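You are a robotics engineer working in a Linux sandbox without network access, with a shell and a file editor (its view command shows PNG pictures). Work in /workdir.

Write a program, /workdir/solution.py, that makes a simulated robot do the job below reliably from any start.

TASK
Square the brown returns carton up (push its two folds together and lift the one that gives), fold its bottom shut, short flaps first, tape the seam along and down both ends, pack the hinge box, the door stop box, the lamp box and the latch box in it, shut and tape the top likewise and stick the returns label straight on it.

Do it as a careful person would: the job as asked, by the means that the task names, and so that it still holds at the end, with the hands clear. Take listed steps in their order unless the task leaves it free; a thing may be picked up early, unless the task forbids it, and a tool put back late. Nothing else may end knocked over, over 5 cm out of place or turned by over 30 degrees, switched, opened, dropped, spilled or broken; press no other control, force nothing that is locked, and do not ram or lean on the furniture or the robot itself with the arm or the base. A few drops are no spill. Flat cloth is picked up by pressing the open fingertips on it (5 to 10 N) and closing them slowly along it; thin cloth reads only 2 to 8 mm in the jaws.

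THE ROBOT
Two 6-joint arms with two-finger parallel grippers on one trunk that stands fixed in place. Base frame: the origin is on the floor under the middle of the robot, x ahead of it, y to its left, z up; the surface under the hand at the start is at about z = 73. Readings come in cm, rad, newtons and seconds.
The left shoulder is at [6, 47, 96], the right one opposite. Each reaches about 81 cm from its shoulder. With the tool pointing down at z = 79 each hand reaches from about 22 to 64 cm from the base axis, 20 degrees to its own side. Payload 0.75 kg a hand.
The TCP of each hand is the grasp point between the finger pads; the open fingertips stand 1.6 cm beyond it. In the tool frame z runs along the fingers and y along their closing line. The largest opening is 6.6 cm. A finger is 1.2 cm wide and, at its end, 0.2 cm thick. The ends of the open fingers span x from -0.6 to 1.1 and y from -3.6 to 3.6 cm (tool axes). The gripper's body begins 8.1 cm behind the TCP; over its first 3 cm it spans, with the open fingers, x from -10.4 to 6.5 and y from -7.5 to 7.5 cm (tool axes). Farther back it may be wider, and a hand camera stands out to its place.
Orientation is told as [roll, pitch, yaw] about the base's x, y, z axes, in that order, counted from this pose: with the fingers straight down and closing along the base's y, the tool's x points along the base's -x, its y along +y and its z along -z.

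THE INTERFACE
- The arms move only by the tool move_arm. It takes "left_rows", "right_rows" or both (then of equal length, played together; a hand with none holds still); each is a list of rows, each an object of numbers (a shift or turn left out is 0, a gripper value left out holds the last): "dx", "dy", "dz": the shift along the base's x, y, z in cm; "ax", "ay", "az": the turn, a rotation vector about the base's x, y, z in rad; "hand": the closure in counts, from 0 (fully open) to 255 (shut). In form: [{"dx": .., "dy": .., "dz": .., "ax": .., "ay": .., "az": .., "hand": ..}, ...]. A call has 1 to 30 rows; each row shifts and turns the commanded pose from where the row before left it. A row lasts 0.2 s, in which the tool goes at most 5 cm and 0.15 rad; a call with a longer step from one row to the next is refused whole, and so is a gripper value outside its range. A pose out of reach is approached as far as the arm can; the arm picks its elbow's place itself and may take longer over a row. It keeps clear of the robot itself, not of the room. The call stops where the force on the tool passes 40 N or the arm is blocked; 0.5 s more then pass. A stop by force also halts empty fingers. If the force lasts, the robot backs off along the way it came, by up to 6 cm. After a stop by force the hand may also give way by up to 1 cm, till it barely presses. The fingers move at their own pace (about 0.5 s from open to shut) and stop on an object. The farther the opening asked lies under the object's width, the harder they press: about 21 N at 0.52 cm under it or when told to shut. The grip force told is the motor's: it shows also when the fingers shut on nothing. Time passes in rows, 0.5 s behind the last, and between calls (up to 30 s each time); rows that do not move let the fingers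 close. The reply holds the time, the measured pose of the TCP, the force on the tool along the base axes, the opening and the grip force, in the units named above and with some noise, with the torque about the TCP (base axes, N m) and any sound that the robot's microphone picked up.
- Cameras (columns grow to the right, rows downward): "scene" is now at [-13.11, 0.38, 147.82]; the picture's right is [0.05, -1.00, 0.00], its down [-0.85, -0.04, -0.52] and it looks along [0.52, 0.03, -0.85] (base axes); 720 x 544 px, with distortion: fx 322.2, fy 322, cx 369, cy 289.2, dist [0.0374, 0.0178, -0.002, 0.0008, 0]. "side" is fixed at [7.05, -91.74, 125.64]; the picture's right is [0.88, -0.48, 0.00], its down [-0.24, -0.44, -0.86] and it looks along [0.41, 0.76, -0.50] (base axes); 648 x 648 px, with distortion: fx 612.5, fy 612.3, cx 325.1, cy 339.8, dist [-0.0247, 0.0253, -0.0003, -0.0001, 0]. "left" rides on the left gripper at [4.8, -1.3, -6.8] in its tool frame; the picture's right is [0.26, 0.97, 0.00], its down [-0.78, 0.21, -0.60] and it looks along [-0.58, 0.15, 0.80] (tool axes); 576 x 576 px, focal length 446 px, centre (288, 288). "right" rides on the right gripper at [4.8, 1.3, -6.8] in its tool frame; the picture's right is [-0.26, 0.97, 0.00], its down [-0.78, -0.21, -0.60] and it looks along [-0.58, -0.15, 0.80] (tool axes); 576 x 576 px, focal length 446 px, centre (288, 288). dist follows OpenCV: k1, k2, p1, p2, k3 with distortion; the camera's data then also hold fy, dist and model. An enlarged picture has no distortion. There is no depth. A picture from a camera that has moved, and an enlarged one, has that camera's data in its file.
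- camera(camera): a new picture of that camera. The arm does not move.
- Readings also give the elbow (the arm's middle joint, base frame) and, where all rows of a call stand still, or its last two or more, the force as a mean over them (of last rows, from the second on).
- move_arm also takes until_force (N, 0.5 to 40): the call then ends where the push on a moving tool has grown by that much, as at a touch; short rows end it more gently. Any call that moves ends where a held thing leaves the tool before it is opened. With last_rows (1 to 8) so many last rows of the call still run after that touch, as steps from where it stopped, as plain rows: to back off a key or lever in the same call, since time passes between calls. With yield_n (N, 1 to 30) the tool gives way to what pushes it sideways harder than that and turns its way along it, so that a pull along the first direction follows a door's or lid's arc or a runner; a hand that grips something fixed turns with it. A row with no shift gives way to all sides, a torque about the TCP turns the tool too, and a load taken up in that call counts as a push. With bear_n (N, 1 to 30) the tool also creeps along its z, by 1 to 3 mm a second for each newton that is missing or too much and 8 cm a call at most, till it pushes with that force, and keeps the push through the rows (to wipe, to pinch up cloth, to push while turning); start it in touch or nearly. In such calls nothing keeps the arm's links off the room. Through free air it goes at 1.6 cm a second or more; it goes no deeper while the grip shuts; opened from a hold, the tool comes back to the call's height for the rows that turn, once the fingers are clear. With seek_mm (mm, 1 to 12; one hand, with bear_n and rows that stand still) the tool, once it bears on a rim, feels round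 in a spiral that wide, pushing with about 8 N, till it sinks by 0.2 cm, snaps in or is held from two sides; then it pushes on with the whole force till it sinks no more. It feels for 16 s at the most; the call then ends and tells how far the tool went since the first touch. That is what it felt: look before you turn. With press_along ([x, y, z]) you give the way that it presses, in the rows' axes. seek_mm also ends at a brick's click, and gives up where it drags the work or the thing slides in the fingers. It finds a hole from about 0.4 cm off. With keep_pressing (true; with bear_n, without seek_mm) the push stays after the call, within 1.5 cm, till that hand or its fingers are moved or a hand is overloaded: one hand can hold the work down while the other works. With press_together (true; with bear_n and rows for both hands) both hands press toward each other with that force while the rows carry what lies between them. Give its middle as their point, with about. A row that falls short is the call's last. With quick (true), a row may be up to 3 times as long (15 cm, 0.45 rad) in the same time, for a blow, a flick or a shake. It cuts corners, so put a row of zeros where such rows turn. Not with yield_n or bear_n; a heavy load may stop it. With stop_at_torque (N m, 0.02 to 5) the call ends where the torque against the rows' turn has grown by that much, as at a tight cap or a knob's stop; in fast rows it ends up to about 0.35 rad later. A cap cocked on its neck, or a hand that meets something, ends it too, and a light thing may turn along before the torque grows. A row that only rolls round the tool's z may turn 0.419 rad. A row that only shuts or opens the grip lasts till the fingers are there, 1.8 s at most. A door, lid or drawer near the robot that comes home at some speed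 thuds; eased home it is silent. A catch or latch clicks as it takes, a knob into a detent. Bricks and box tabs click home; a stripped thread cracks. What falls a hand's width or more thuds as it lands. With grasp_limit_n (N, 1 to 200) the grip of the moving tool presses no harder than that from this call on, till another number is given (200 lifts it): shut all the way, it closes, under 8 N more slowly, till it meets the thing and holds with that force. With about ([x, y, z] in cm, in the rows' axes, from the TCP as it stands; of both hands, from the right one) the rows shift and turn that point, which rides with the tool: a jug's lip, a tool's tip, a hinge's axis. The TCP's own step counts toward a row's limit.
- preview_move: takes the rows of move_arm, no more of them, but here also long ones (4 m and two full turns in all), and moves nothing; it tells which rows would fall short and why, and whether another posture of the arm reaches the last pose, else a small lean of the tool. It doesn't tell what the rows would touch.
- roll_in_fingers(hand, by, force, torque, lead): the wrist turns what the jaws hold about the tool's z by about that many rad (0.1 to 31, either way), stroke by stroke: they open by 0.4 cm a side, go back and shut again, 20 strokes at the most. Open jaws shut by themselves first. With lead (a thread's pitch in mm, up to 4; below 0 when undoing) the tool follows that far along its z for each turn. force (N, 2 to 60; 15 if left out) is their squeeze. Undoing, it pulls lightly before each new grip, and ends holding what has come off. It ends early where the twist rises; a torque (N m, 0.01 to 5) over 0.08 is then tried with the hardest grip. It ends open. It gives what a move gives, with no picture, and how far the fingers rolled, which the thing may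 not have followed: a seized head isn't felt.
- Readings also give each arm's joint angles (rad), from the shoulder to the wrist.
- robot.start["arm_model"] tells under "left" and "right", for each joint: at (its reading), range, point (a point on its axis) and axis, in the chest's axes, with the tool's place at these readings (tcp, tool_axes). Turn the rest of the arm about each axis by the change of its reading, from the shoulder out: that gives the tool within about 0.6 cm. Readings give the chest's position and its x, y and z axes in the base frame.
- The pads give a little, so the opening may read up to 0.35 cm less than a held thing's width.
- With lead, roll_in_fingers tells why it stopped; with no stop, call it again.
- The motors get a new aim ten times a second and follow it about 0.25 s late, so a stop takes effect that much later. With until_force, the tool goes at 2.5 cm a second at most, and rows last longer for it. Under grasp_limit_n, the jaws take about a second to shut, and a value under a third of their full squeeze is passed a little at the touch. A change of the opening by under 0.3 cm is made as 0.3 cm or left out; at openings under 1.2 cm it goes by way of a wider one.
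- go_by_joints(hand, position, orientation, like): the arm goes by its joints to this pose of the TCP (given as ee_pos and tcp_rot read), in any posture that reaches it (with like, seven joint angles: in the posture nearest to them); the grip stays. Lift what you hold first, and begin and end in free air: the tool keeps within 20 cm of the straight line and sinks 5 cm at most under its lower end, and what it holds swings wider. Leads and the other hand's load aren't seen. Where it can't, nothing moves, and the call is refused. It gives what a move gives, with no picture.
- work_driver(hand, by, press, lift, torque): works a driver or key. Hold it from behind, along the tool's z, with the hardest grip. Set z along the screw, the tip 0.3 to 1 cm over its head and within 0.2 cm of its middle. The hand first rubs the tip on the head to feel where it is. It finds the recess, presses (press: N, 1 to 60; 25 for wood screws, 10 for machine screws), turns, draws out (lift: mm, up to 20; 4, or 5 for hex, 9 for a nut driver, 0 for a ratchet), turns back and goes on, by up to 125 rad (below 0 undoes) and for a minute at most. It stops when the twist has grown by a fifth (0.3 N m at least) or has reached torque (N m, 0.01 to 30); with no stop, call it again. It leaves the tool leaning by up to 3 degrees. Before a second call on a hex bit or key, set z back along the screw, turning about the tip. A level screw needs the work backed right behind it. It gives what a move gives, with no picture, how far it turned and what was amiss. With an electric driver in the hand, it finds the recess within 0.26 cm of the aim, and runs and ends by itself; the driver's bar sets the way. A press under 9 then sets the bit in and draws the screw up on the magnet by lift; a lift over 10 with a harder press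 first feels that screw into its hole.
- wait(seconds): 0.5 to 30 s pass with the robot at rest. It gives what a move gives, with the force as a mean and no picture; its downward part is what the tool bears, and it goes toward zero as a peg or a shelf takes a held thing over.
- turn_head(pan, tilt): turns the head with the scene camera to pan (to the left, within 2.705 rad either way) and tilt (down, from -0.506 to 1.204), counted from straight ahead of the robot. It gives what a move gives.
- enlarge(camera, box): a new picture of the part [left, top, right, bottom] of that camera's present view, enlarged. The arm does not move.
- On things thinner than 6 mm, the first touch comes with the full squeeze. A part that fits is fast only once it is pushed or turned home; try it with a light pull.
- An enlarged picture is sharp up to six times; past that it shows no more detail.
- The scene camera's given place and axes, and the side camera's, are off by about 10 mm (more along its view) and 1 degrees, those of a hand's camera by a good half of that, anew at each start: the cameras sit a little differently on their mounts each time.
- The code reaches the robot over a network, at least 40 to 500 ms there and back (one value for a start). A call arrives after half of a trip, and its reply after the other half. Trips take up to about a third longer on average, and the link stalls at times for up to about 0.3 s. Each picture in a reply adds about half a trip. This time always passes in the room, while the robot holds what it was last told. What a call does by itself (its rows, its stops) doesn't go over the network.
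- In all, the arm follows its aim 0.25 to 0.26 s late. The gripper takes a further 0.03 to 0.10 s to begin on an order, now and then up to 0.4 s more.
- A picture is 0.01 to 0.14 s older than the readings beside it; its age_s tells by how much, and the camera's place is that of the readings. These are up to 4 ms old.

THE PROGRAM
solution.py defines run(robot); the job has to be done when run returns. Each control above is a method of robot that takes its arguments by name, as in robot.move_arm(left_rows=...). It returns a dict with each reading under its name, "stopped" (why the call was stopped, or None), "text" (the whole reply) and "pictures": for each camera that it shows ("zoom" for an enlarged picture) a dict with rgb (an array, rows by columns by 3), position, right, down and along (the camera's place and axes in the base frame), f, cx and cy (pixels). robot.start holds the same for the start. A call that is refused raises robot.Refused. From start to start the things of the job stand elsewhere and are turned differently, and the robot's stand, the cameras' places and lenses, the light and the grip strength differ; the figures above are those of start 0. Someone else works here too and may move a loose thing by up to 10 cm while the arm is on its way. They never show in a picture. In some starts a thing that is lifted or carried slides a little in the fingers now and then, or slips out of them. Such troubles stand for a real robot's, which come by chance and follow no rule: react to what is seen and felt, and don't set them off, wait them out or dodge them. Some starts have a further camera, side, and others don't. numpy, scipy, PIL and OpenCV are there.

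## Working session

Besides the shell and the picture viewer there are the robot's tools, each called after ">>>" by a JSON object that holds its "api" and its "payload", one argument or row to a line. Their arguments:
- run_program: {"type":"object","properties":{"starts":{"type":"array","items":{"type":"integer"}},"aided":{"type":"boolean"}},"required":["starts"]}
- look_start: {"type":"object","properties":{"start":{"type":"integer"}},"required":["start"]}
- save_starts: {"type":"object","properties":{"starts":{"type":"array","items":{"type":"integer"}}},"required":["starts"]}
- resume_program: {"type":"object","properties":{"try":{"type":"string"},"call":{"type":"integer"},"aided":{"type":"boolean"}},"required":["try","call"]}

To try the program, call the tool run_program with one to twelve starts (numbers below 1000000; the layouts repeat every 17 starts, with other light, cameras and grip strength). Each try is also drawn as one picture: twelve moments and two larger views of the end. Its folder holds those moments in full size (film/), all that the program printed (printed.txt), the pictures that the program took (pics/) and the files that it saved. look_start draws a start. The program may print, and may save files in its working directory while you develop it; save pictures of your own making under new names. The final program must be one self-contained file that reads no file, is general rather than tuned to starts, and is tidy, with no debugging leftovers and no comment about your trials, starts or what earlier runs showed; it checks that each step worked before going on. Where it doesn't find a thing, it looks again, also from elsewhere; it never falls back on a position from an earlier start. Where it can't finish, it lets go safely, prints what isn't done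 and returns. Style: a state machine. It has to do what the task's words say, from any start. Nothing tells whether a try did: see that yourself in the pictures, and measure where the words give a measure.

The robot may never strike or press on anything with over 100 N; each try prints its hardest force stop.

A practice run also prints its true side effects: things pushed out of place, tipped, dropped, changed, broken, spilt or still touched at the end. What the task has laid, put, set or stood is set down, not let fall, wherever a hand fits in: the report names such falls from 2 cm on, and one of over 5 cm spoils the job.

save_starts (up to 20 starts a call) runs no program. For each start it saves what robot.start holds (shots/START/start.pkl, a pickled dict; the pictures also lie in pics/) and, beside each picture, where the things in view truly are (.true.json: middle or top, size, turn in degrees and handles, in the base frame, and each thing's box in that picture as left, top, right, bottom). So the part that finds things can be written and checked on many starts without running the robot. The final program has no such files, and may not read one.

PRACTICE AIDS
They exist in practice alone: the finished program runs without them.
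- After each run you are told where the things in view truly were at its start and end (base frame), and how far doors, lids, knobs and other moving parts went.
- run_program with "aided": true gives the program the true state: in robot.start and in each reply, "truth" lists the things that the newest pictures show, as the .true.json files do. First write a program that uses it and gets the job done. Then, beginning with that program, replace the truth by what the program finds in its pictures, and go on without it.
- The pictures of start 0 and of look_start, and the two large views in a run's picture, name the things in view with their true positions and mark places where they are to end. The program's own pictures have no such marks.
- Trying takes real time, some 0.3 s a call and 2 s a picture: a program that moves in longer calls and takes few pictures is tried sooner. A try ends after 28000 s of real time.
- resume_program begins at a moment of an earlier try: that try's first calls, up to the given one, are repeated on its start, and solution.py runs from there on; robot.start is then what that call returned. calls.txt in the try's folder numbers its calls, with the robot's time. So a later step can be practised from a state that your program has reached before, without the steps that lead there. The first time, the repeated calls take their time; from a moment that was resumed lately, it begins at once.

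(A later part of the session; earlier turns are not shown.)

```bash
cd /workdir && cat src/c_things.py src/g_main.py src/z_dev.py dev/cfg.py
```

```text
# ---------------------------------------------------------------- the things of the job

LONG, WIDE, FLAP, CARD, SPREAD = 24.0, 17.0, 8.5, 0.35, 12.5
WALL = np.array([10.1, 10.1, 9.4, 9.4])
SPAN = np.array([LONG, LONG, WIDE, WIDE])
PANEL_HALVES = np.vstack([np.c_[SPAN + CARD, WALL, [CARD] * 4]] + [np.c_[SPAN - 0.6, [FLAP] * 4, [CARD] * 4]] * 2) / 2
NEAR, FAR, LEFT_END, RIGHT_END = range(4)
CORNERS = np.array([(-1, -1), (1, -1), (1, 1), (-1, 1)])


class Carton(NamedTuple):
    """The tube's middle and turn, its corner angle, and the flaps at the end being worked on and at the other end.

    Its axes are e (along the long walls, to the right), m (from the near wall to the far one) and u (toward the end
    being worked on). At roll 0 that end is up, at roll 90 it faces the robot. A flap is shut at 90.
    """
    x: float
    y: float
    yaw: float
    roll: float = 0.0
    corner: float = 90.0
    near: float = 0.0
    far: float = 0.0
    left: float = 0.0
    right: float = 0.0
    other_near: float = 0.0
    other_far: float = 0.0
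    other_left: float = 0.0
    other_right: float = 0.0

    @property
    def pose(self):
        return Pose(carton_panels(np.array(self))[0][:4].mean(0), turn(Z, self.yaw) @ turn(X, self.roll))

    @property
    def e(self):
        return heading(self.yaw)

    @property
    def m(self):
        return heading(self.yaw + 90)

    @property
    def lid(self):
        """The frame in the middle of the working end, level with the hinges of its long flaps."""
        return self.pose @ Pose(WALL[0] / 2 * Z, np.eye(3))

    def but(self, **changes):
        return self._replace(**changes)

    def toward(self, other, share):
        return Carton(*np.array(self) + share * (np.array(other) - self))

    def at_place_of(self, other):
        return self.but(x=other.x, y=other.y, yaw=other.yaw)

    def lies_at(self, other, distance, angle):
        return np.hypot(self.x - other.x, self.y - other.y) < distance and abs(self.yaw - other.yaw) < angle

    def pushed(self, side, along, distance):
        """The places that the standing carton slides through when a wall is pushed at a point along it."""
        way = [self]
        for _ in range(6):
            now, wall = way[-1], way[-1].wall(side)
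            lever = np.cross(wall.R[:, 2], wall.at((along, 0, 0)) - now.pose.p)[2]
            step = distance / 6 / (1 + (lever / SPREAD) ** 2)
            way.append(now.but(x=now.x - step * wall.R[0, 2], y=now.y - step * wall.R[1, 2],
                               yaw=now.yaw + np.degrees(step * lever / SPREAD ** 2)))
        return way

    def turned_over(self):
        return Carton(self.x, self.y, self.yaw, wrap(self.roll + 180), 180 - self.corner, self.other_far,
                      self.other_near, self.other_left, self.other_right, self.far, self.near, self.left, self.right)

    def blocks(self):
        return [Block(Pose(p, R), half) for p, R, half in zip(*carton_panels(np.array(self)), PANEL_HALVES)]

    def wall(self, side):
        return self.blocks()[side].pose

    def flap(self, side):
        return self.blocks()[4 + side].pose


def carton_panels(v):
    """Middles and axes (along, across, outward) of the 4 walls and 8 flaps, for one carton or many, on the bench."""
    c, s, zero = cos(v[..., 4]), sin(v[..., 4]), np.zeros_like(v[..., 4])
    d, side = np.stack([c, s, zero], -1), np.stack([-s, c, zero], -1)
    e, m, u = (np.broadcast_to(a, d.shape) for a in (X, Y, Z))
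    along, out, up = np.stack([e, e, d, d], -2), np.stack([-m, m, side, -side], -2), np.stack([u] * 4, -2)
    wall = np.stack([-WIDE * d, WIDE * d, -LONG * e, LONG * e], -2) / 2 + CARD / 2 * out
    middles, frames = [wall], [np.stack([along, up, out], -1)]
    for end, angle in ((up, v[..., 5:9, None]), (-up, v[..., 9:13, None])):
        across = cos(angle) * end - sin(angle) * out
        middles.append(wall + WALL[:, None] / 2 * end + FLAP / 2 * across)
        frames.append(np.stack([along, across, cos(angle) * out + sin(angle) * end], -1))
    R = spin(2, np.radians(v[..., 2])) @ spin(0, np.radians(v[..., 3]))
    middles, frames = np.concatenate(middles, -2) @ np.swapaxes(R, -1, -2), R[..., None, :, :] @ np.concatenate(frames, -3)
    lowest = (middles[..., 2] - (abs(frames[..., 2, :]) * PANEL_HALVES).sum(-1)).min(-1)
    return middles + np.stack([v[..., 0], v[..., 1], BENCH - lowest], -1)[..., None, :], frames


BOXES = {"hinge box": (6.4, 4.0, 3.0), "door stop box": (6.0, 4.0, 4.0), "lamp box": (5.0, 4.4, 5.8),
         "latch box": (6.6, 3.6, 3.4)}
TRAY, TRAY_FLOOR = (20.0, 15.0, 1.2), 0.4
FEEDER, LABEL, LABEL_AHEAD = (11.8, 12.0, 7.5), (11.4, 7.6), 2.6

# The tape gun's frame lies in the middle of its handle: x toward the head, y to the side of the roll.
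GUN_HEIGHT = 2.9
ROLL, ROLL_RADIUS = np.array([13.3, 3.25, 0]), 5.3
ROLLER, ROLLER_RADIUS = np.array([23.35, -3.3, 0]), 1.2
GUN_BALLS = np.array([(-4.5, 0, 0, 1.9), (-1.5, 0, 0, 1.9), (*ROLL, 5.9), (19.5, -1, 0, 3), (22.8, -2.4, 1.4, 2),
                      (22.8, -2.4, -1.4, 2)])


def standing(foot, size):
    """The block of a thing that stands on the origin of its frame."""
    return Block(foot.shifted(size[2] / 2 * Z), np.array(size) / 2)


def gun_blocks(gun):
    parts = [block((0, 0, -0.65), (12, 2, 4.5)), block((20, -1.5, 0), (9, 5, 5.8))]
    parts += [block(ROLL, (10.6, 5.3, 5.4), az) for az in (0, 60, 120)]
    return [Block(gun @ part.pose, part.half) for part in parts]


def feeder_blocks(label):
    """The feeder under a label, whose x points away from the edge that stands free."""
    return [Block(label @ Pose(np.array([LABEL_AHEAD, 0, -FEEDER[2] / 2]), np.eye(3)), np.array(FEEDER) / 2),
            Block(label, np.array([*LABEL, 0.2]) / 2)]


def board_block(gun):
    """Where the leaning board with the leaflet may stand: beyond the tape gun's head."""
    return Block(placing((-5, 0, -25), (max(59, gun.p[0] + 25.5), -20, BENCH), turn(Y, 15)), np.array([5, 30, 25.0]))


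def gap_between(points, blocks):
    """The least distance from the points to the blocks; below 0 inside one."""
    out = np.array([abs(b.pose.local(points)) - b.half for b in blocks])
    return (norm(np.maximum(out, 0)) + np.minimum(out.max(-1), 0)).min()


def outline(blocks):
    """Points along the edges of the blocks."""
    rim = np.concatenate([np.linspace(a, b, 6, endpoint=False) for a, b in zip(CORNERS, np.roll(CORNERS, -1, 0))])
    return np.concatenate([b.pose.at(np.c_[rim * b.half[:2], np.zeros(len(rim))]) for b in blocks])


class Job(Opening, Shutting, Taping, Turning, Packing, Labelling):
    """The state machine: each state does one step, checks it and names the next state."""

    def survey(self):
        for hand in HANDS:
            self.arms.travel(hand, PARK[hand], [block((45, 0, 80), (40, 160, 14))])
        self.carton = self.eyes.find_flat_carton()
        self.gun = self.gun_home = self.eyes.gun()
        self.tray, self.label = self.eyes.tray(), self.eyes.label()
        self.boxes = {name: self.eyes.box(name) for name in BOXES}
        return self.drag_flat


# ================================================================ dev only
import pickle, builtins, traceback, warnings, os, time
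warnings.filterwarnings('ignore')
np.set_printoptions(precision=1,suppress=True,linewidth=220)
_log=open('log.txt','w')
def print(*a,**k):
    _log.write(' '.join(map(str,a))+'\n'); _log.flush()
class Spy:
    "counts calls, keeps the newest truth, stores pictures' truth"
    def __init__(s,robot):
        s.robot=robot; s.Refused=robot.Refused; s.start=robot.start; s.T={}; s.last={}; s.n=0; s.t=robot.start.get('t',0); s.note(robot.start); s.state=''; s.reply=robot.start
    def note(s,r):
        s.t=r.get('t',s.t)
        if 'left_ee_pos' in r: s.reply=r
        if r.get('truth') and r.get('pictures'):
            s.last={t['name'].replace('brown returns carton','C'):t for t in r['truth']}; s.T.update(s.last)
    def __getattr__(s,name):
        if name.startswith('__'): raise AttributeError(name)
        def f(**k):
            s.n+=1; r=getattr(s.robot,name)(**k); s.note(r)
            if name in('camera','enlarge'):
                with open('shots.pkl','ab') as o: pickle.dump(dict(n=s.n,state=s.state,call=name,args=k,truth=r.get('truth'),reply={a:b for a,b in s.reply.items() if a.startswith(('left_','right_'))}),o)
                return r
            ex=[l for l in r['text'].split('\n') if l and not l.startswith(('t:','left_','right_','chest','head ','head:','left joints','right joints','stops so far','hardest press'))]
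            if ex: print(f'   ! {s.n} {s.t}',str(ex)[:200])
            if FILM and s.state in FILM and name=='move_arm':
                j=s.job; j.arms.reply=r; snap(s,j.carton.lid.p,FILM[s.state],CAM); c,up=true_carton(s.last,j.carton); print('      ~',cs_(c),f'up {up:.1f}')
            if TRACE and s.state in TRACE and name!='wait':
                a=s.job.arms; a.reply=r
                for h in HANDS:
                    if h+'_rows' in k or k.get('hand')==h: st(a,h)
            return r
        return f
FILM={}; CAM='side'; TRACE=(); STOP=None; RESUME=None; HOOK={}
def st(a,h,tag=''):
    print(f'  {tag} n={a.robot.n} t={a.robot.t} {h[0]} p{a.pose(h).p} err{a.error(h)} P{a.goal[h].force} F{a.force(h)} w{a.opening(h)}')
def _proj(c,P):
    P=np.asarray(P,float)-c['position']; return np.array([c['f']*(P@c['right'])/(P@c['along'])+c['cx'],c['f']*(P@c['down'])/(P@c['along'])+c['cy']])
def snap(robot,P,rad=20,cam='side'):
    if not hasattr(Spy,'cams'): Spy.cams={}
    if cam not in Spy.cams:
        try: Spy.cams[cam]=robot.start.get('pictures',{}).get(cam) or robot.camera(camera=cam)['pictures'][cam]
        except robot.Refused: Spy.cams[cam]=None
    if Spy.cams[cam] is None: return snap(robot,P,rad,'scene')
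    c=Spy.cams[cam]; uv=_proj(c,P); s=c['f']*rad/np.linalg.norm(np.array(P)-c['position']); H,W=c['rgb'].shape[:2]
    return robot.enlarge(camera=cam,box=[int(max(0,uv[0]-1.32*s)),int(max(0,uv[1]-s)),int(min(W,uv[0]+1.32*s)),int(min(H,uv[1]+s))])
def cs_(c): return f'({c.x:.1f},{c.y:.1f}) yaw {c.yaw:.0f} roll {c.roll:.0f} th {c.corner:.1f} N{c.near:.0f} F{c.far:.0f} L{c.left:.0f} R{c.right:.0f} | '+' '.join(f'{x:.0f}' for x in c[9:])
def true_carton(T,guess):
    "the model fitted to the true parts; gives the carton and its height above resting"
    best=None; W=('front','back','left','right')
    for flip,spun in itertools.product((0,1),(0,1)):
        w=list(W)
        if flip: w[:2]=w[1::-1]
        if spun: w=[w[1],w[0],w[3],w[2]]
        ends=('top','bottom') if flip else('bottom','top')
        names=['C' if x=='front' else f'C {x} wall' for x in w]+[f'C {x} {e} flap' for e in ends for x in w]
        v=np.array(guess,float)
        for k,f in(('C left wall',0),('C right wall',0),('C back wall',1)):
            if k in T: v[4]=180-T[k]['now'] if f!=flip else T[k]['now']
        for i,k in enumerate(names[4:]):
            if k in T: v[5+i]=T[k]['now']
        idx=[i for i,k in enumerate(names) if k in T]
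        if len(idx)<3: return guess,0
        P=np.array([T[names[i]]['centre'] for i in idx])
        def f(x): return np.r_[(carton_panels(np.r_[x[:4],v[4:]])[0][idx]+x[4]*Z-P).ravel(),1e-3*(x[2:4]-v[2:4])]
        r=least_squares(f,np.r_[v[:4],0]); cost=r.cost+1e-3*(abs(wrap(r.x[2]-guess.yaw))+abs(wrap(r.x[3]-guess.roll)))
        if best is None or cost<best[0]: best=cost,Carton(*r.x[:2],wrap(r.x[2]),wrap(r.x[3]),*v[4:]),r.x[4]
    return best[1:]
def true_gun(t,G0):
    c,h=np.array(t['centre']),np.array(t['handles'][0])
    def f(x):
        G=exp(x)@G0; u=G[:,0]
        return np.r_[(G@[9.35,1.8,0]-(c-h))/.06,(np.degrees(np.arccos(np.clip(G[2,2],-1,1)))-t['tilt'])/.4,(u[1]*cos(t['yaw'])-u[0]*sin(t['yaw']))/.01,x/.15]
    return Pose(h,exp(least_squares(f,np.zeros(3)).x)@G0)
class TrueEyes:
    def __init__(s,arms): s.arms=arms
    @property
    def robot(s): return s.arms.robot
    def see(s,P,rad,name):
        snap(s.robot,P,rad,'scene')
        if name not in s.robot.last: s.robot.camera(camera='scene')
        if name not in s.robot.T: raise Trouble(name+' is not in view')
        return s.robot.T[name]
    def carton(s,guess,**doubts):
        snap(s.robot,guess.pose.p,24,'scene'); c,up=true_carton(s.robot.last,guess); print(f'    carton n={s.robot.n}',cs_(c),f'up {up:.1f}'); return c
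    def find_flat_carton(s): return s.carton(Carton(42,-22,-90,**FLAT))
    def gun(s,near=None):
        t=s.see((43,-55,76) if near is None else near.at((9,0,0)),20,'blue tape gun'); return Pose(level(t['handles'][0],BENCH+GUN_HEIGHT),turn(Z,t['yaw']))
    def held_gun(s,guess): return true_gun(s.see(guess.at((12,0,0)),17,'blue tape gun'),guess.R)
    def tray(s):
        t=s.see((37,17,74),20,'spares tray'); return Pose(level(t['centre'],BENCH),turn(Z,t['yaw']))
    def label(s,near=None):
        t=s.see((54,12,80) if near is None else near.p,16,'returns label'); return Pose(np.array(t['centre']),turn(Z,t['yaw']+90))
    def box(s,name,near=None):
        t=s.see((37,17,76) if near is None else near.pose.p,16 if near is None else 10,name); return block(t['centre'],BOXES[name],t['yaw'])
if 'Eyes' not in globals(): Eyes=TrueEyes
def run(robot):
    robot=Spy(robot)
    if RESUME:
        name,robot.n,robot.T,data=pickle.loads(RESUME); job=Job.__new__(Job); job.__dict__=_thaw(data); job.arms.robot=robot; robot.reply=job.arms.reply
    else: name='survey'; job=Job(robot)
    robot.job=job; state=getattr(job,name); counts={}
    try:
        while state:
            name=robot.state=state.__name__; counts[name]=counts.get(name,0)+1
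            job.arms.robot=None; job.arms.reply={k:v for k,v in job.arms.reply.items() if k not in('pictures','truth','arm_model')}
            with open('states.pkl','ab') as o: pickle.dump((name,robot.n,pickle.dumps((name,robot.n,robot.T,_freeze(job.__dict__)))),o)
            job.arms.robot=robot
            print(f'== {name} n={robot.n} t={robot.t}')
            if STOP and STOP(name,job) or counts[name]>LOOPS: break
            if name in HOOK: HOOK[name](job)
            state=job.step(state) if RECOVER else state()
    except Exception:
        print('FAILED',''.join(traceback.format_exc().splitlines(True)[-7:])); snap(robot,(40,-15,85),34)
        for h in HANDS: st(job.arms,h)
LOOPS=5; RECOVER=False
import io
class _P(pickle.Pickler):
    def persistent_id(s,o):
        return o.__name__ if isinstance(o,type) and globals().get(o.__name__) is o and o.__module__==Pose.__module__ else None
class _U(pickle.Unpickler):
    def persistent_load(s,n): return globals()[n]
def _freeze(o):
    b=io.BytesIO(); _P(b).dump(o); return b.getvalue()
def _thaw(b): return _U(io.BytesIO(b)).load()
TRACE=('fold_short_flaps',); FILM={'fold_short_flaps':20}; CAM='scene'
STOP=lambda n,j:n=='crease_right_flap'
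```

```bash
cd /workdir && cat src/e_job.py
```

```text
# ---------------------------------------------------------------- the job

PARK = {LEFT: Pose(np.array([27, 50, 101.0]), tool(0, 10)), RIGHT: Pose(np.array([27, -54, 101.0]), tool(0, 10))}
FLAT = dict(roll=90, corner=2)
PINCH_X = 45.0
BOTTOM, TURNING, PACKING, TOP, LABELLING = range(5)


class Work:
    """What all steps share: the arms, the eyes, and what is known of the things."""

    def __init__(self, robot):
        self.arms = Arms(robot)
        self.eyes = Eyes(self.arms)
        self.carton = self.gun = self.gun_home = self.held = self.tray = self.label = self.label_grasp = None
        self.boxes, self.packed = {}, []
        self.stage = BOTTOM

    @property
    def home(self):
        """Where the carton is worked on: clear of the tape gun, and out of the boxes' way or in both hands' reach."""
        return Carton(38.5, max(-28 if self.stage == PACKING else -22, self.gun_home.at(ROLL)[1] + 20.5), -57)

    def others(self, *without):
        """The blocks of everything on the bench but the carton."""
        blocks = [box for name, box in self.boxes.items() if name not in without]
        blocks += [standing(self.tray, TRAY)] + [board_block(self.gun_home)] * ("board" not in without)
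        blocks += feeder_blocks(self.label)[:1 if "label" in without else 2]
        return blocks + ([] if self.gun is None or "gun" in without else gun_blocks(self.gun))

    def travel(self, hand, poses, *without, gently=False):
        self.arms.travel(hand, poses, self.others(*without) + self.carton.blocks(), gently)

    def park(self, *hands):
        for hand in hands or HANDS:
            if norm(self.arms.pose(hand).p - PARK[hand].p) > 3:
                self.travel(hand, PARK[hand])

    def look(self, **doubts):
        self.carton = self.eyes.carton(self.carton, **doubts)
        return self.carton

    def unmoved(self):
        """Makes sure that nobody has moved the carton while the arms were on their way."""
        before = self.carton
        if not self.look(place=5, yaw=10).lies_at(before, 1.0, 5):
            raise Trouble("the carton has been moved")

    def best(self, what, options, room, cost=lambda option: 0, enough=2.0):
        """The option that leaves the most room, up to enough, for the least cost."""
        worth, choice, gap = -np.inf, None, -np.inf
        for option in sorted(options, key=cost):
            if enough - cost(option) <= worth:
                break
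            left = room(option)
            if min(left, enough) - cost(option) > worth:
                worth, choice, gap = min(left, enough) - cost(option), option, left
        if gap < -0.8:
            raise Trouble(f"there is no room to {what}")
        return choice

    def shove(self, goal):
        """Pushes the standing carton toward a place, with the fingertips on one of its walls."""
        arms, now, others = self.arms, self.carton, self.others()

        def fingers(way, side, along, hand, skew, tilt):
            walls = [c.wall(side) for c in way]
            poses = [tip(w.at((along, 1.5, 0.6)), tool(azimuth(-w.R[:, 2]) + skew, tilt)) for w in walls]
            return [poses[0].shifted(3 * walls[0].R[:, 2])] + poses

        def room(option):
            poses, hand = fingers(*option), option[3]
            return min(arms.room(hand, poses, others, 0), arms.room(hand, poses[:1], now.blocks(), 0),
                       gap_between(outline(option[0][-1].blocks()), others))

        def cost(option):
            end = option[0][-1]
            return 0.5 * np.hypot(end.x - goal.x, end.y - goal.y) + 0.17 * abs(end.yaw - goal.yaw) + abs(option[4]) / 90

        pushes = [(now.pushed(side, along, distance), side, along) for side in range(4)
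                  for along in np.linspace(-0.4, 0.4, 9) * SPAN[side] for distance in (2, 4, 6, 8, 10, 12)]
        option = self.best("push the carton", [(*push, *how) for push in pushes for how in
                                               itertools.product(HANDS[::-1], (0, 40, -40), (35, 55))], room, cost, 1.5)
        poses, hand = fingers(*option), option[3]
        arms.grip(hand, 0)
        self.travel(hand, poses)
        self.unmoved()
        arms.glide(**{hand: poses[1:]}, step=1)
        arms.glide(**{hand: poses[-1].back(4)})
        self.carton = option[0][-1]
        self.park(hand)


class Opening(Work):
    """From the flat carton to a square tube that stands with its bottom flaps up."""

    def fold_poses(self, carton):
        """The left fingertips as a stop at the left fold, and the right ones beside the right fold."""
        middle = level(carton.pose.p, BENCH) - 2 * carton.m
        return (tip(middle - 21.4 * carton.e, tool(carton.yaw + 10, 28, 90)),
                tip(middle + 22.1 * carton.e + 0.2 * Z, tool(carton.yaw + 180, 9, 180)))

    def opening_room(self, carton):
        stop, pusher = self.fold_poses(carton)
        others = self.others("board")
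        return min(self.arms.room(LEFT, [stop.shifted(2 * carton.e), stop], others, 0),
                   self.arms.room(RIGHT, [pusher], others), gap_between(outline(carton.blocks()), others))

    def drag_poses(self, carton):
        """Fingertips on the flat carton: the left ones near its left corner, the right ones beyond its middle."""
        middle = level(carton.pose.p, BENCH + 1.0)
        return {LEFT: tip(middle - 16 * carton.e - 9 * carton.m, tool(carton.yaw + 25, 12)),
                RIGHT: tip(middle + 3 * carton.e, tool(carton.yaw + 120, 4))}

    def drag_flat(self):
        """Draws the flat carton to where both hands get at its folds; it takes two hands to turn it."""
        arms, now = self.arms, self.look(place=5, yaw=10)
        start, others = self.drag_poses(now), self.others()

        def room(place):
            left = [start[LEFT], self.drag_poses(place)[LEFT]]
            return min(self.opening_room(place), np.inf if place.yaw == now.yaw else arms.room(LEFT, left, others, 0))

        places = [now.but(x=x, y=y, yaw=yaw) for x in np.arange(PINCH_X, 35, -2) for y in np.arange(-36, -2, 1.5)
                  for yaw in (now.yaw, -90)[:1 + (abs(now.yaw + 90) > 4)]]
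        goal = self.best("open the carton", places, room,
                         lambda c: 0.07 * (PINCH_X - c.x) + 0.02 * abs(c.yaw + 90) + 0.02 * abs(c.y - now.y), 1.8)
        if room(now) > min(room(goal), 1.6) - 0.5 or now.lies_at(goal, 0.7, 3):
            return self.open_up
        end = self.drag_poses(goal)
        if goal.yaw == now.yaw:
            del start[LEFT]
        for hand in start:
            arms.grip(hand, 0)
            self.travel(hand, [start[hand].shifted(5 * Z), start[hand], end[hand]])
        self.unmoved()
        arms.reach(**{hand: pose.shifted(0.8 * Z) for hand, pose in start.items()})
        height = {hand: arms.press(hand, pose, -8 * Z).p[2] for hand, pose in start.items()}
        arms.glide(**{h: Push(Pose(level(end[h].p, height[h]), end[h].R), -9 * Z)
                      for h in start}, step=1, twist=0.04)
        arms.glide(**{hand: arms.pose(hand).shifted(6 * Z) for hand in start})
        self.carton = goal
        self.park()
        return self.drag_flat

    def open_up(self):
        """Pushes the two folds together and lifts the right one, which gives."""
        arms, carton = self.arms, self.carton
        stop, pusher = self.fold_poses(carton)
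        e = carton.e
        arms.grip(LEFT, 0)
        arms.grip(RIGHT, JAW)
        self.travel(LEFT, [stop.shifted(9 * Z), stop, stop.shifted(2 * e)])
        self.travel(RIGHT, [pusher.shifted(9 * Z), pusher, pusher.shifted(-13 * e + 16 * Z)])
        self.unmoved()
        arms.reach(left=stop.shifted(0.8 * Z), right=pusher.shifted(0.8 * Z))
        stop = arms.press(LEFT, stop, -4 * Z)
        pusher = arms.press(RIGHT, pusher, -4 * Z).shifted(0.3 * Z)
        arms.glide(right=pusher.shifted(0.5 * Z))
        arms.reach(right=pusher, tolerance=0.1)
        arms.glide(left=Push(stop, -5 * Z + 4 * e), right=pusher.shifted(-2 * e), step=0.5)
        pusher = arms.press(RIGHT, pusher.shifted(-2 * e), -12 * e, within=4)
        swing = [pusher.shifted(WIDE * ((cos(a) - 1) * e + sin(a) * Z)) for a in range(80)]
        arms.glide(right=[Push(swing[a], -12 * e) for a in (3, 6, 10, 14)], step=0.3)
        arms.glide(right=[Push(swing[a], -12 * e * max(0, 1 - (a - 14) / 24)) for a in range(20, 75, 6)], step=1)
        arms.glide(right=[swing[a].shifted((74 - a) / 22 * e) for a in range(66, 10, -8)], step=1.5)
        arms.glide(left=stop.shifted(-0.5 * e + 10 * Z), right=swing[18].shifted(3 * e + 9 * Z))
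        self.carton = carton.but(corner=15)
        self.park()
        if self.look(place=2, yaw=5, corner=12).corner < 10:
            raise Trouble("the carton has not opened")
        return self.push_out

    def raised_edge(self, carton):
        """The point on the free edge of the far flap that lies abreast of the carton's middle."""
        flap = carton.flap(FAR)
        return flap.at((flap.local(carton.pose.p)[0], FLAP / 2, 0))

    def push_out(self):
        """Pushes the half-open carton away from the platform, so that the hand fits in between."""
        now = self.carton
        goal = now.but(x=PINCH_X, y=now.y + (PINCH_X - now.x) * now.m[1])
        if now.x > PINCH_X - 0.8:
            return self.stand_up
        start, end = (tip(self.raised_edge(c) + 1.5 * c.e - 1.1 * c.m - 1.5 * Z, tool(c.yaw + 90, 0))
                      for c in (now, goal))
        start = start.shifted(-1.2 * now.m)
        self.arms.grip(RIGHT, JAW)
        self.travel(RIGHT, [start.shifted(6 * Z), start, end])
        self.arms.reach(right=[start, end], step=1, twist=0.04)
        self.arms.glide(right=[end.shifted(-now.m), end.shifted(-now.m + 7 * Z)])
        self.carton = goal
        self.park(RIGHT)
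        self.look(place=3, yaw=8, corner=5)
        return self.push_out

    def far_pinch(self, carton, along, tilt):
        """The right hand holding the far flap of the standing carton from above."""
        return Pose(carton.flap(FAR).at((along, 2.9, 0)), tool(carton.yaw + 90, tilt, -90))

    def stand_up(self):
        """Pinches the far flap, lifts the carton by it and stands it on its top flaps."""
        arms, carton = self.arms, self.carton
        edge, m = self.raised_edge(carton), carton.m
        R = tool(carton.yaw + 90, 40, -90)
        under = [tip(edge + ahead * m + up * Z, R, -np.sign(R[2, 1])) for ahead, up in
                 ((-1.2, 6), (-1.2, -1.1), (1.8, -3.3), (2.5, 1.6))]
        hanging = Pose(level(carton.pose.p, 103) - 1.3 * m, tool(carton.yaw + 90, 5, -90))
        rise = [under[-1].toward(hanging, f) for f in np.linspace(0.2, 1, 5)]
        rise = [Pose(level(p.p, under[-1].p[2] + (103 - under[-1].p[2]) * sin(75 * f) / sin(75)), p.R)
                for p, f in zip(rise, np.linspace(0.2, 1, 5))]
        stood = self.home.but(corner=26, far=-12)
        down = self.far_pinch(stood, carton.wall(FAR).local(edge)[0], -10)
        arms.grip(RIGHT, JAW)
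        self.travel(RIGHT, under + rise + [down])
        self.unmoved()
        arms.glide(right=under[1:3], step=1.5)
        arms.glide(right=under[3], step=1)
        if not 0.05 < arms.grip(RIGHT, 0) < 1.5:
            raise Trouble("the far flap is not in the fingers")
        arms.glide(right=rise, step=1.5, twist=0.06)
        arms.glide(right=[down.shifted(3.5 * Z), down], step=1, twist=0.05)
        self.carton = stood
        if abs(self.look(place=3, yaw=10, corner=12, roll=12).roll) > 30:
            raise Trouble("the carton does not stand")
        arms.grip(RIGHT, 2.5)
        arms.reach(right=self.far_pinch(self.look(place=2, yaw=5, corner=6, roll=8, flaps=10), 2, -3), step=1)
        return self.pinch_far_flap

    def wall_push(self, carton, gap=0.0):
        """The shut left fingers on the left wall."""
        wall = carton.wall(LEFT_END)
        point = wall.at((-3, 2.8, 0.5 + gap))
        return Push(tip(point, tool(carton.yaw + (carton.corner - 100) / 2, 60, 90)), -3 * wall.R[:, 2] * (gap <= 0))

    def take_far_flap(self):
        arms, carton = self.arms, self.carton
        pinch = self.far_pinch(carton, 2, 3)
        arms.grip(RIGHT, 4)
        self.travel(RIGHT, [raised(RIGHT, pinch, 5), pinch, self.far_pinch(carton.at_place_of(self.home), 2, 0)])
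        self.unmoved()
        arms.reach(right=pinch)
        return self.pinch_far_flap

    def pinch_far_flap(self):
        if self.arms.grip(RIGHT, 0) < 0.05:
            raise Trouble("the far flap is not in the fingers")
        return self.square_up

    def square_up(self):
        """Draws the carton to its place by the far flap, and pushes its left wall past square till it stays square."""
        arms = self.arms
        along = self.carton.wall(FAR).local(arms.pose(RIGHT).p)[0]
        self.carton = self.carton.but(roll=0, far=-5).at_place_of(self.home)
        arms.glide(right=self.far_pinch(self.carton, along, -2), step=1, twist=0.05)
        furthest = 130 if self.carton.corner < 70 else 140
        for _ in range(4):
            now = self.carton.but(roll=0)
            if now.corner > 90 or self.stage != BOTTOM:
                break
            way = [now.at_place_of(self.home).but(corner=a) for a in np.linspace(now.corner, furthest, 9)]
            arms.grip(LEFT, 0)
            self.travel(LEFT, [self.wall_push(now, 7).pose] + [self.wall_push(c).pose for c in way])
            arms.glide(left=self.wall_push(now, 1).pose)
            arms.glide([self.wall_push(c) for c in way], [self.far_pinch(c, along, -2) for c in way], step=1.2)
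            self.carton = way[0].but(corner=min(furthest - 43, 90))
            arms.glide([self.wall_push(self.carton, gap).pose for gap in (1, 7)],
                       self.far_pinch(self.carton, along, -2), step=1.2)
            arms.wait(2.5)
            furthest += min(94 - self.look(place=2, yaw=6, corner=10).corner, 15)
        arms.grip(RIGHT, 3)
        arms.rise(RIGHT, 6)
        self.park()
        if abs(self.look(place=2, yaw=5, corner=6, flaps=8).corner - 90) > 6:
            raise Trouble("the carton is not square")
        return self.pack if self.stage == PACKING else self.fold_short_flaps


class Shutting(Work):
    """Folds the flaps at the upper end; the left hand ends up holding them down."""

    def edge_press(self, angle):
        """The right fingers' lower edges on the free edge of the right flap."""
        edge = self.carton.but(right=angle).flap(RIGHT_END).at((0, FLAP / 2, 0))
        return placing((1.43, 0, -0.79), edge, tool(self.carton.yaw + 180, 50))

    def left_finger(self, s, t, z):
        """The open left hand, lying along the carton, with its near fingertip at a point of the lid."""
        return tip(self.carton.lid.at((s, t, z)), tool(self.carton.yaw, 60), -1)

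    def cage(self, angle, t=-10.2, force=0.0, inward=0.0):
        """One left finger on the left flap, and the other one outside the near wall."""
        carton = self.carton.but(left=angle)
        flap = carton.flap(LEFT_END)
        s, _, z = carton.lid.local(flap.at((0, 0.4, 0.6)))
        pose = self.left_finger(s, t, z)
        return Push(pose, -force * flap.R[:, 2] + inward * carton.m, pose.at((0, 2, 1.6)))

    def fold_short_flaps(self):
        """The right hand folds the right flap, whose card then keeps the carton square while the left one is folded."""
        arms, carton = self.arms, self.look(place=5, yaw=10, corner=5, flaps=25)
        if not carton.lies_at(self.home, 2.5, 7) or carton.corner < 84:
            return self.take_far_flap
        start, first = self.edge_press(carton.right), self.cage(carton.left - 5).pose
        for hand in HANDS:
            arms.grip(hand, JAW)
        self.travel(LEFT, [first.back(6), first, self.cage(100).pose])
        self.travel(RIGHT, [start.shifted(4 * Z), start, self.edge_press(95)])
        self.unmoved()
        arms.reach(left=first.back(1), right=start.shifted(0.8 * Z))
        lower = arms.press(RIGHT, start, -9 * Z).p - start.p
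        arms.glide(right=[Push(self.edge_press(a).shifted(lower), -9 * Z) for a in np.linspace(carton.right, 95, 10)],
                   step=1)
        arms.settle(RIGHT, free=Z)
        arms.track(LEFT, [self.cage(a, force=3 + a / 20) for a in np.linspace(carton.left, 100, 5)[1:]], tries=1)
        self.carton = carton.but(left=95, right=50)
        arms.glide(right=[self.edge_press(a).shifted(1.5 * Z) for a in (80, 60, 40)] + [self.edge_press(20).shifted(6 * Z)])
        return self.crease_right_flap

    def crease_right_flap(self):
        """Pinches the right flap toward its wall, so that it springs back no further than level."""
        arms = self.arms
        carton = self.look(place=2, yaw=6, corner=3, flaps=15)
        if carton.left < 80 or carton.right < 35:
            raise Trouble("the short flaps have not folded")
        above, low, astride = (tip(carton.lid.at((s, 0, z)), tool(carton.yaw + 180, 5, 90))
                               for s, z in ((10.5, 9), (10.5, -2.85), (11.5, -2.85)))
        self.travel(RIGHT, [raised(RIGHT, above, 0), low])
        arms.reach(right=above.shifted(-3 * Z))
        arms.glide(right=[Push(low, -4 * Z), Push(astride, -2 * Z)], step=1.5)
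        for opening in (1.7, 1.3, JAW):
            arms.grip(RIGHT, opening)
        arms.glide(right=astride.shifted(9 * Z), step=3)
        self.carton = carton.but(right=88)
        return self.fold_far_flap

    def right_finger(self, t, z, lean=0):
        """The shut right fingers at a point of the lid; they lean so as to reach beyond the far flap."""
        return tip(self.carton.lid.at((-1.5, t, z)), turn(self.carton.e, lean) @ tool(self.carton.yaw + 180, 17))

    def fold_far_flap(self):
        """The right hand pushes the far flap shut while the left one keeps the carton from sliding."""
        arms, carton = self.arms, self.carton
        behind = max(carton.lid.local(carton.flap(FAR).at((0, FLAP / 2, 0)))[1], 8.7) + 2.6
        arms.grip(RIGHT, 0)
        self.travel(RIGHT, [self.right_finger(behind + 1.5, 6.3, 16), self.right_finger(2.4, 0.2)])
        carton = self.look(place=2, yaw=5, corner=3, flaps=12)
        if carton.right < 82:
            return self.crease_right_flap
        m = carton.m
        arms.reach(right=self.right_finger(behind, 5.5, 14))
        arms.glide(left=self.cage(100, -8.9, 8, 4), step=1)
        way = ((8.5, 5.5, 4, 0), (5, 5, 6, 2), (2.6, 3.6, 5, 4), (2.2, 1.5, 3, 6))
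        arms.glide([self.cage(100, -8.9, 8, inward) for _, _, inward, _ in way],
                   [Push(self.right_finger(t, z, t - 2), -inward * m - down * Z) for t, z, inward, down in way], step=1)
        arms.glide(self.cage(100, -8.9, 8), Push(self.right_finger(2.4, 0.2), -12 * Z), step=1)
        arms.glide(left=[self.cage(100, -10.2, 3), self.cage(60).pose, self.left_finger(-7.5, -10.4, 6)])
        self.carton = carton.but(far=88, left=88)
        if self.look(place=2, yaw=6, corner=3, flaps=15).far < 75:
            raise Trouble("the far flap has not folded")
        return self.fold_near_flap

    def fold_near_flap(self):
        """The left hand pushes the near flap shut, and ends with a finger on each long flap."""
        arms, m = self.arms, self.carton.m
        way = ((-8, 5.5, 4, 0), (-6.5, 5.2, 5, 1), (-5, 4.6, 5, 2), (-3.8, 3.6, 4, 4), (-3.3, 2.2, 2, 6))
        arms.reach(left=self.left_finger(-6.5, -10, 5.8))
        arms.track(LEFT, [Push(self.left_finger(-6.5, t, z), inward * m - down * Z) for t, z, inward, down in way])
        arms.bias[LEFT] *= 0.5
        arms.glide(left=Push(self.left_finger(-6.5, -3.3, 0.6), -15 * Z), step=1)
        arms.rise(RIGHT, 10)
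        self.carton = self.carton.but(near=88, far=88)
        self.park(RIGHT)
        carton = self.look(place=2, yaw=6, corner=3, flaps=15)
        if min(carton.near, carton.far) < 82:
            raise Trouble("the long flaps are not shut")
        return self.fetch_gun


GUN_GRASP = Pose(np.array([4.8, 0, -0.4]), tool(0, 35, 180))
GUN_HELD = Pose(np.array([4.5, 0, 0.8]), tool(0, 50.5, 180))
GUN_LAID = Pose(np.array([4.6, 0, 0.3]), tool(0, 42, 180))
TAPE_END, TAPE_DROP = LONG / 2 + CARD + ROLLER_RADIUS, 5.8
TAPE_TOP = CARD / 2 + ROLLER_RADIUS
TAPE_WAY = ((TAPE_END + 4, -2, 70), (TAPE_END, -TAPE_DROP, 70), (TAPE_END, 2, 70), (3, 2, 76), (-12, 2, 100),
            (-13, 2, 150), (-TAPE_END, -TAPE_DROP, 150))


class Taping(Work):
    """Tapes the seam with the gun in the right hand, from the right end to the left one."""

    def fetch_gun(self):
        arms = self.arms
        self.gun = self.eyes.gun(self.gun)
        grasp = self.gun @ GUN_GRASP
        arms.grip(RIGHT, JAW)
        self.travel(RIGHT, [grasp.back(9), grasp, grasp.shifted(24 * Z)])
        if norm(self.eyes.gun(self.gun).p - self.gun.p) > 1:
            raise Trouble("the tape gun has been moved")
        arms.reach(right=grasp.back(3))
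        arms.reach(right=grasp)
        if not 1.2 < arms.grip(RIGHT, 0) < 2.6:
            raise Trouble("the tape gun's handle is not in the fingers")
        self.hold_gun(GUN_HELD.inverse())
        arms.glide(right=Push(grasp.shifted(10 * Z), 4 * Z), step=0.6)
        arms.glide(right=Push(grasp.shifted(24 * Z), 4 * Z), step=1.5)
        return self.tape_right_end

    def hold_gun(self, held):
        self.gun, self.held = None, held
        self.arms.load[RIGHT] = np.c_[held.at(GUN_BALLS[:, :3]), GUN_BALLS[:, 3]]

    def check_gun(self):
        """Sees how the gun sits in the fingers."""
        if self.arms.opening(RIGHT) < 1.0:
            raise Trouble("the tape gun has slipped out")
        hand = self.arms.pose(RIGHT)
        self.hold_gun(hand.inverse() @ self.eyes.held_gun(hand @ self.held))

    def roller(self, s, z, lean, along=0.0, down=0.0):
        """The roller over a point of the seam, pushing; lean is the gun's slope, 90 with its head straight down."""
        lid = self.carton.lid
        head = -cos(lean) * lid.R[:, 0] - sin(lean) * Z
        gun = placing(ROLLER, lid.at((s, 0, z)), np.stack([head, np.cross(-lid.R[:, 1], head), -lid.R[:, 1]], 1))
        return Push(gun @ self.held.inverse(), along * lid.R[:, 0] - down * Z, gun.at(ROLLER))

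    def press_roller(self, s, z, lean, along=0.0, down=0.0):
        """Presses the roller on; gives how far from the given point it meets the carton."""
        push = self.roller(s, z, lean, along, down)
        return (self.arms.press(RIGHT, *push).p - push.pose.p) @ self.carton.lid.R

    def tape_right_end(self):
        """Starts the tape low on the right wall and draws it up, round the edge and along the first part of the seam."""
        arms = self.arms
        self.travel(RIGHT, [self.roller(*stop).pose for stop in TAPE_WAY], gently=True)
        self.look(place=1, yaw=3)
        for gap in (2.5, 1):
            self.check_gun()
            arms.reach(right=self.roller(TAPE_END + gap, -TAPE_DROP, 70).pose)
        arms.heard()
        end = TAPE_END + self.press_roller(TAPE_END, -TAPE_DROP, 70, -3)[0]
        arms.glide(right=self.roller(end, 0, 70, -3), step=0.6)
        arms.glide(right=[self.roller(end - ROLLER_RADIUS * (1 - cos(a)), TAPE_TOP * sin(a), 70, -3 * cos(a), 4 * sin(a))
                          for a in (30, 60, 90)], step=0.3)
        top = TAPE_TOP + self.press_roller(11.5, TAPE_TOP, 72, -1, 5)[2]
        arms.glide(right=self.roller(3, top, 76, -1, 5), step=0.8)
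        if "rip" not in arms.heard():
            raise Trouble("the tape has not caught")
        return self.tape_left_end

    def steady(self, other, along=(-6, -8, -4)):
        """Moves the left fingertips onto the far flap, clear of the other arm, and presses the carton down."""
        arms, carton = self.arms, self.carton
        spots = [tip(carton.lid.at((s, 5.8, 0.3)), tool(carton.yaw - skew, tilt, roll))
                 for s in along for skew in (50, 35, 65) for tilt in (55, 65, 45) for roll in (-90, 0, 90)]
        blocks = self.others()
        spot = self.best("steady the carton", spots, lambda p: min(
            arms.room(LEFT, [p.shifted(4 * Z), p], blocks, 0, other), arms.room(LEFT, [p.shifted(Z)], carton.blocks(), 0) + 1))
        arms.rise(LEFT, 5)
        arms.grip(LEFT, 0)
        self.travel(LEFT, [spot.shifted(4 * Z), spot])
        arms.reach(left=spot.shifted(Z))
        arms.press(LEFT, spot, -16 * Z)

    def tape_left_end(self):
        """Draws the tape along the rest of the seam, round the left edge and down the left wall."""
        arms = self.arms
        away = [self.roller(s, z, lean).pose for s, z, lean in
                ((-TAPE_END - 2, -TAPE_DROP, 148), (-TAPE_END - 2, 3, 140), (-8, 10, 110), (4, 12, 85))]
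        self.steady(arms.swept(RIGHT, [self.roller(-11, TAPE_TOP, 100).pose, self.roller(-12, TAPE_TOP, 150).pose] + away))
        self.check_gun()
        top = TAPE_TOP + self.press_roller(3, TAPE_TOP, 76, 0, 5)[2]
        arms.glide(right=[self.roller(s, top, lean, -1, 5) for s, lean in ((-5, 90), (-11.8, 100))], step=0.8)
        arms.glide(right=[self.roller(-12, top + 1, 105).pose, self.roller(-12.5, top + 1.2, 150).pose], twist=0.07)
        self.check_gun()
        arms.reach(right=[self.roller(-TAPE_END - 1, z, 150).pose for z in (top, -0.8)], step=1)
        end = -TAPE_END + self.press_roller(-TAPE_END, -0.8, 150, 3)[0]
        arms.glide(right=self.roller(end, -TAPE_DROP, 150, 3), step=0.6)
        arms.glide(right=away, step=1.5)
        arms.rise(LEFT, 6)
        self.park(LEFT)
        return self.return_gun

    def return_gun(self):
        arms = self.arms
        laid = self.gun_home @ GUN_LAID
        self.travel(RIGHT, [laid.shifted(14 * Z), laid], gently=True)
        self.check_gun()
        off = level(self.gun_home.at(ROLL) - (laid @ self.held).at(ROLL))
        laid = laid.shifted(off)
        arms.reach(right=Push(laid.shifted(4 * Z), 4 * Z), step=1.5)
        arms.glide(right=laid, step=0.5)
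        arms.grip(RIGHT, JAW)
        self.gun, arms.load[RIGHT] = self.gun_home, np.zeros((0, 4))
        arms.glide(right=[laid.back(3), laid.back(9).shifted(5 * Z)])
        self.park(RIGHT)
        self.gun = self.eyes.gun(self.gun)
        self.look(place=3, yaw=8)
        self.stage += 1
        return self.peel_label if self.stage == LABELLING else self.lay_on_side
```

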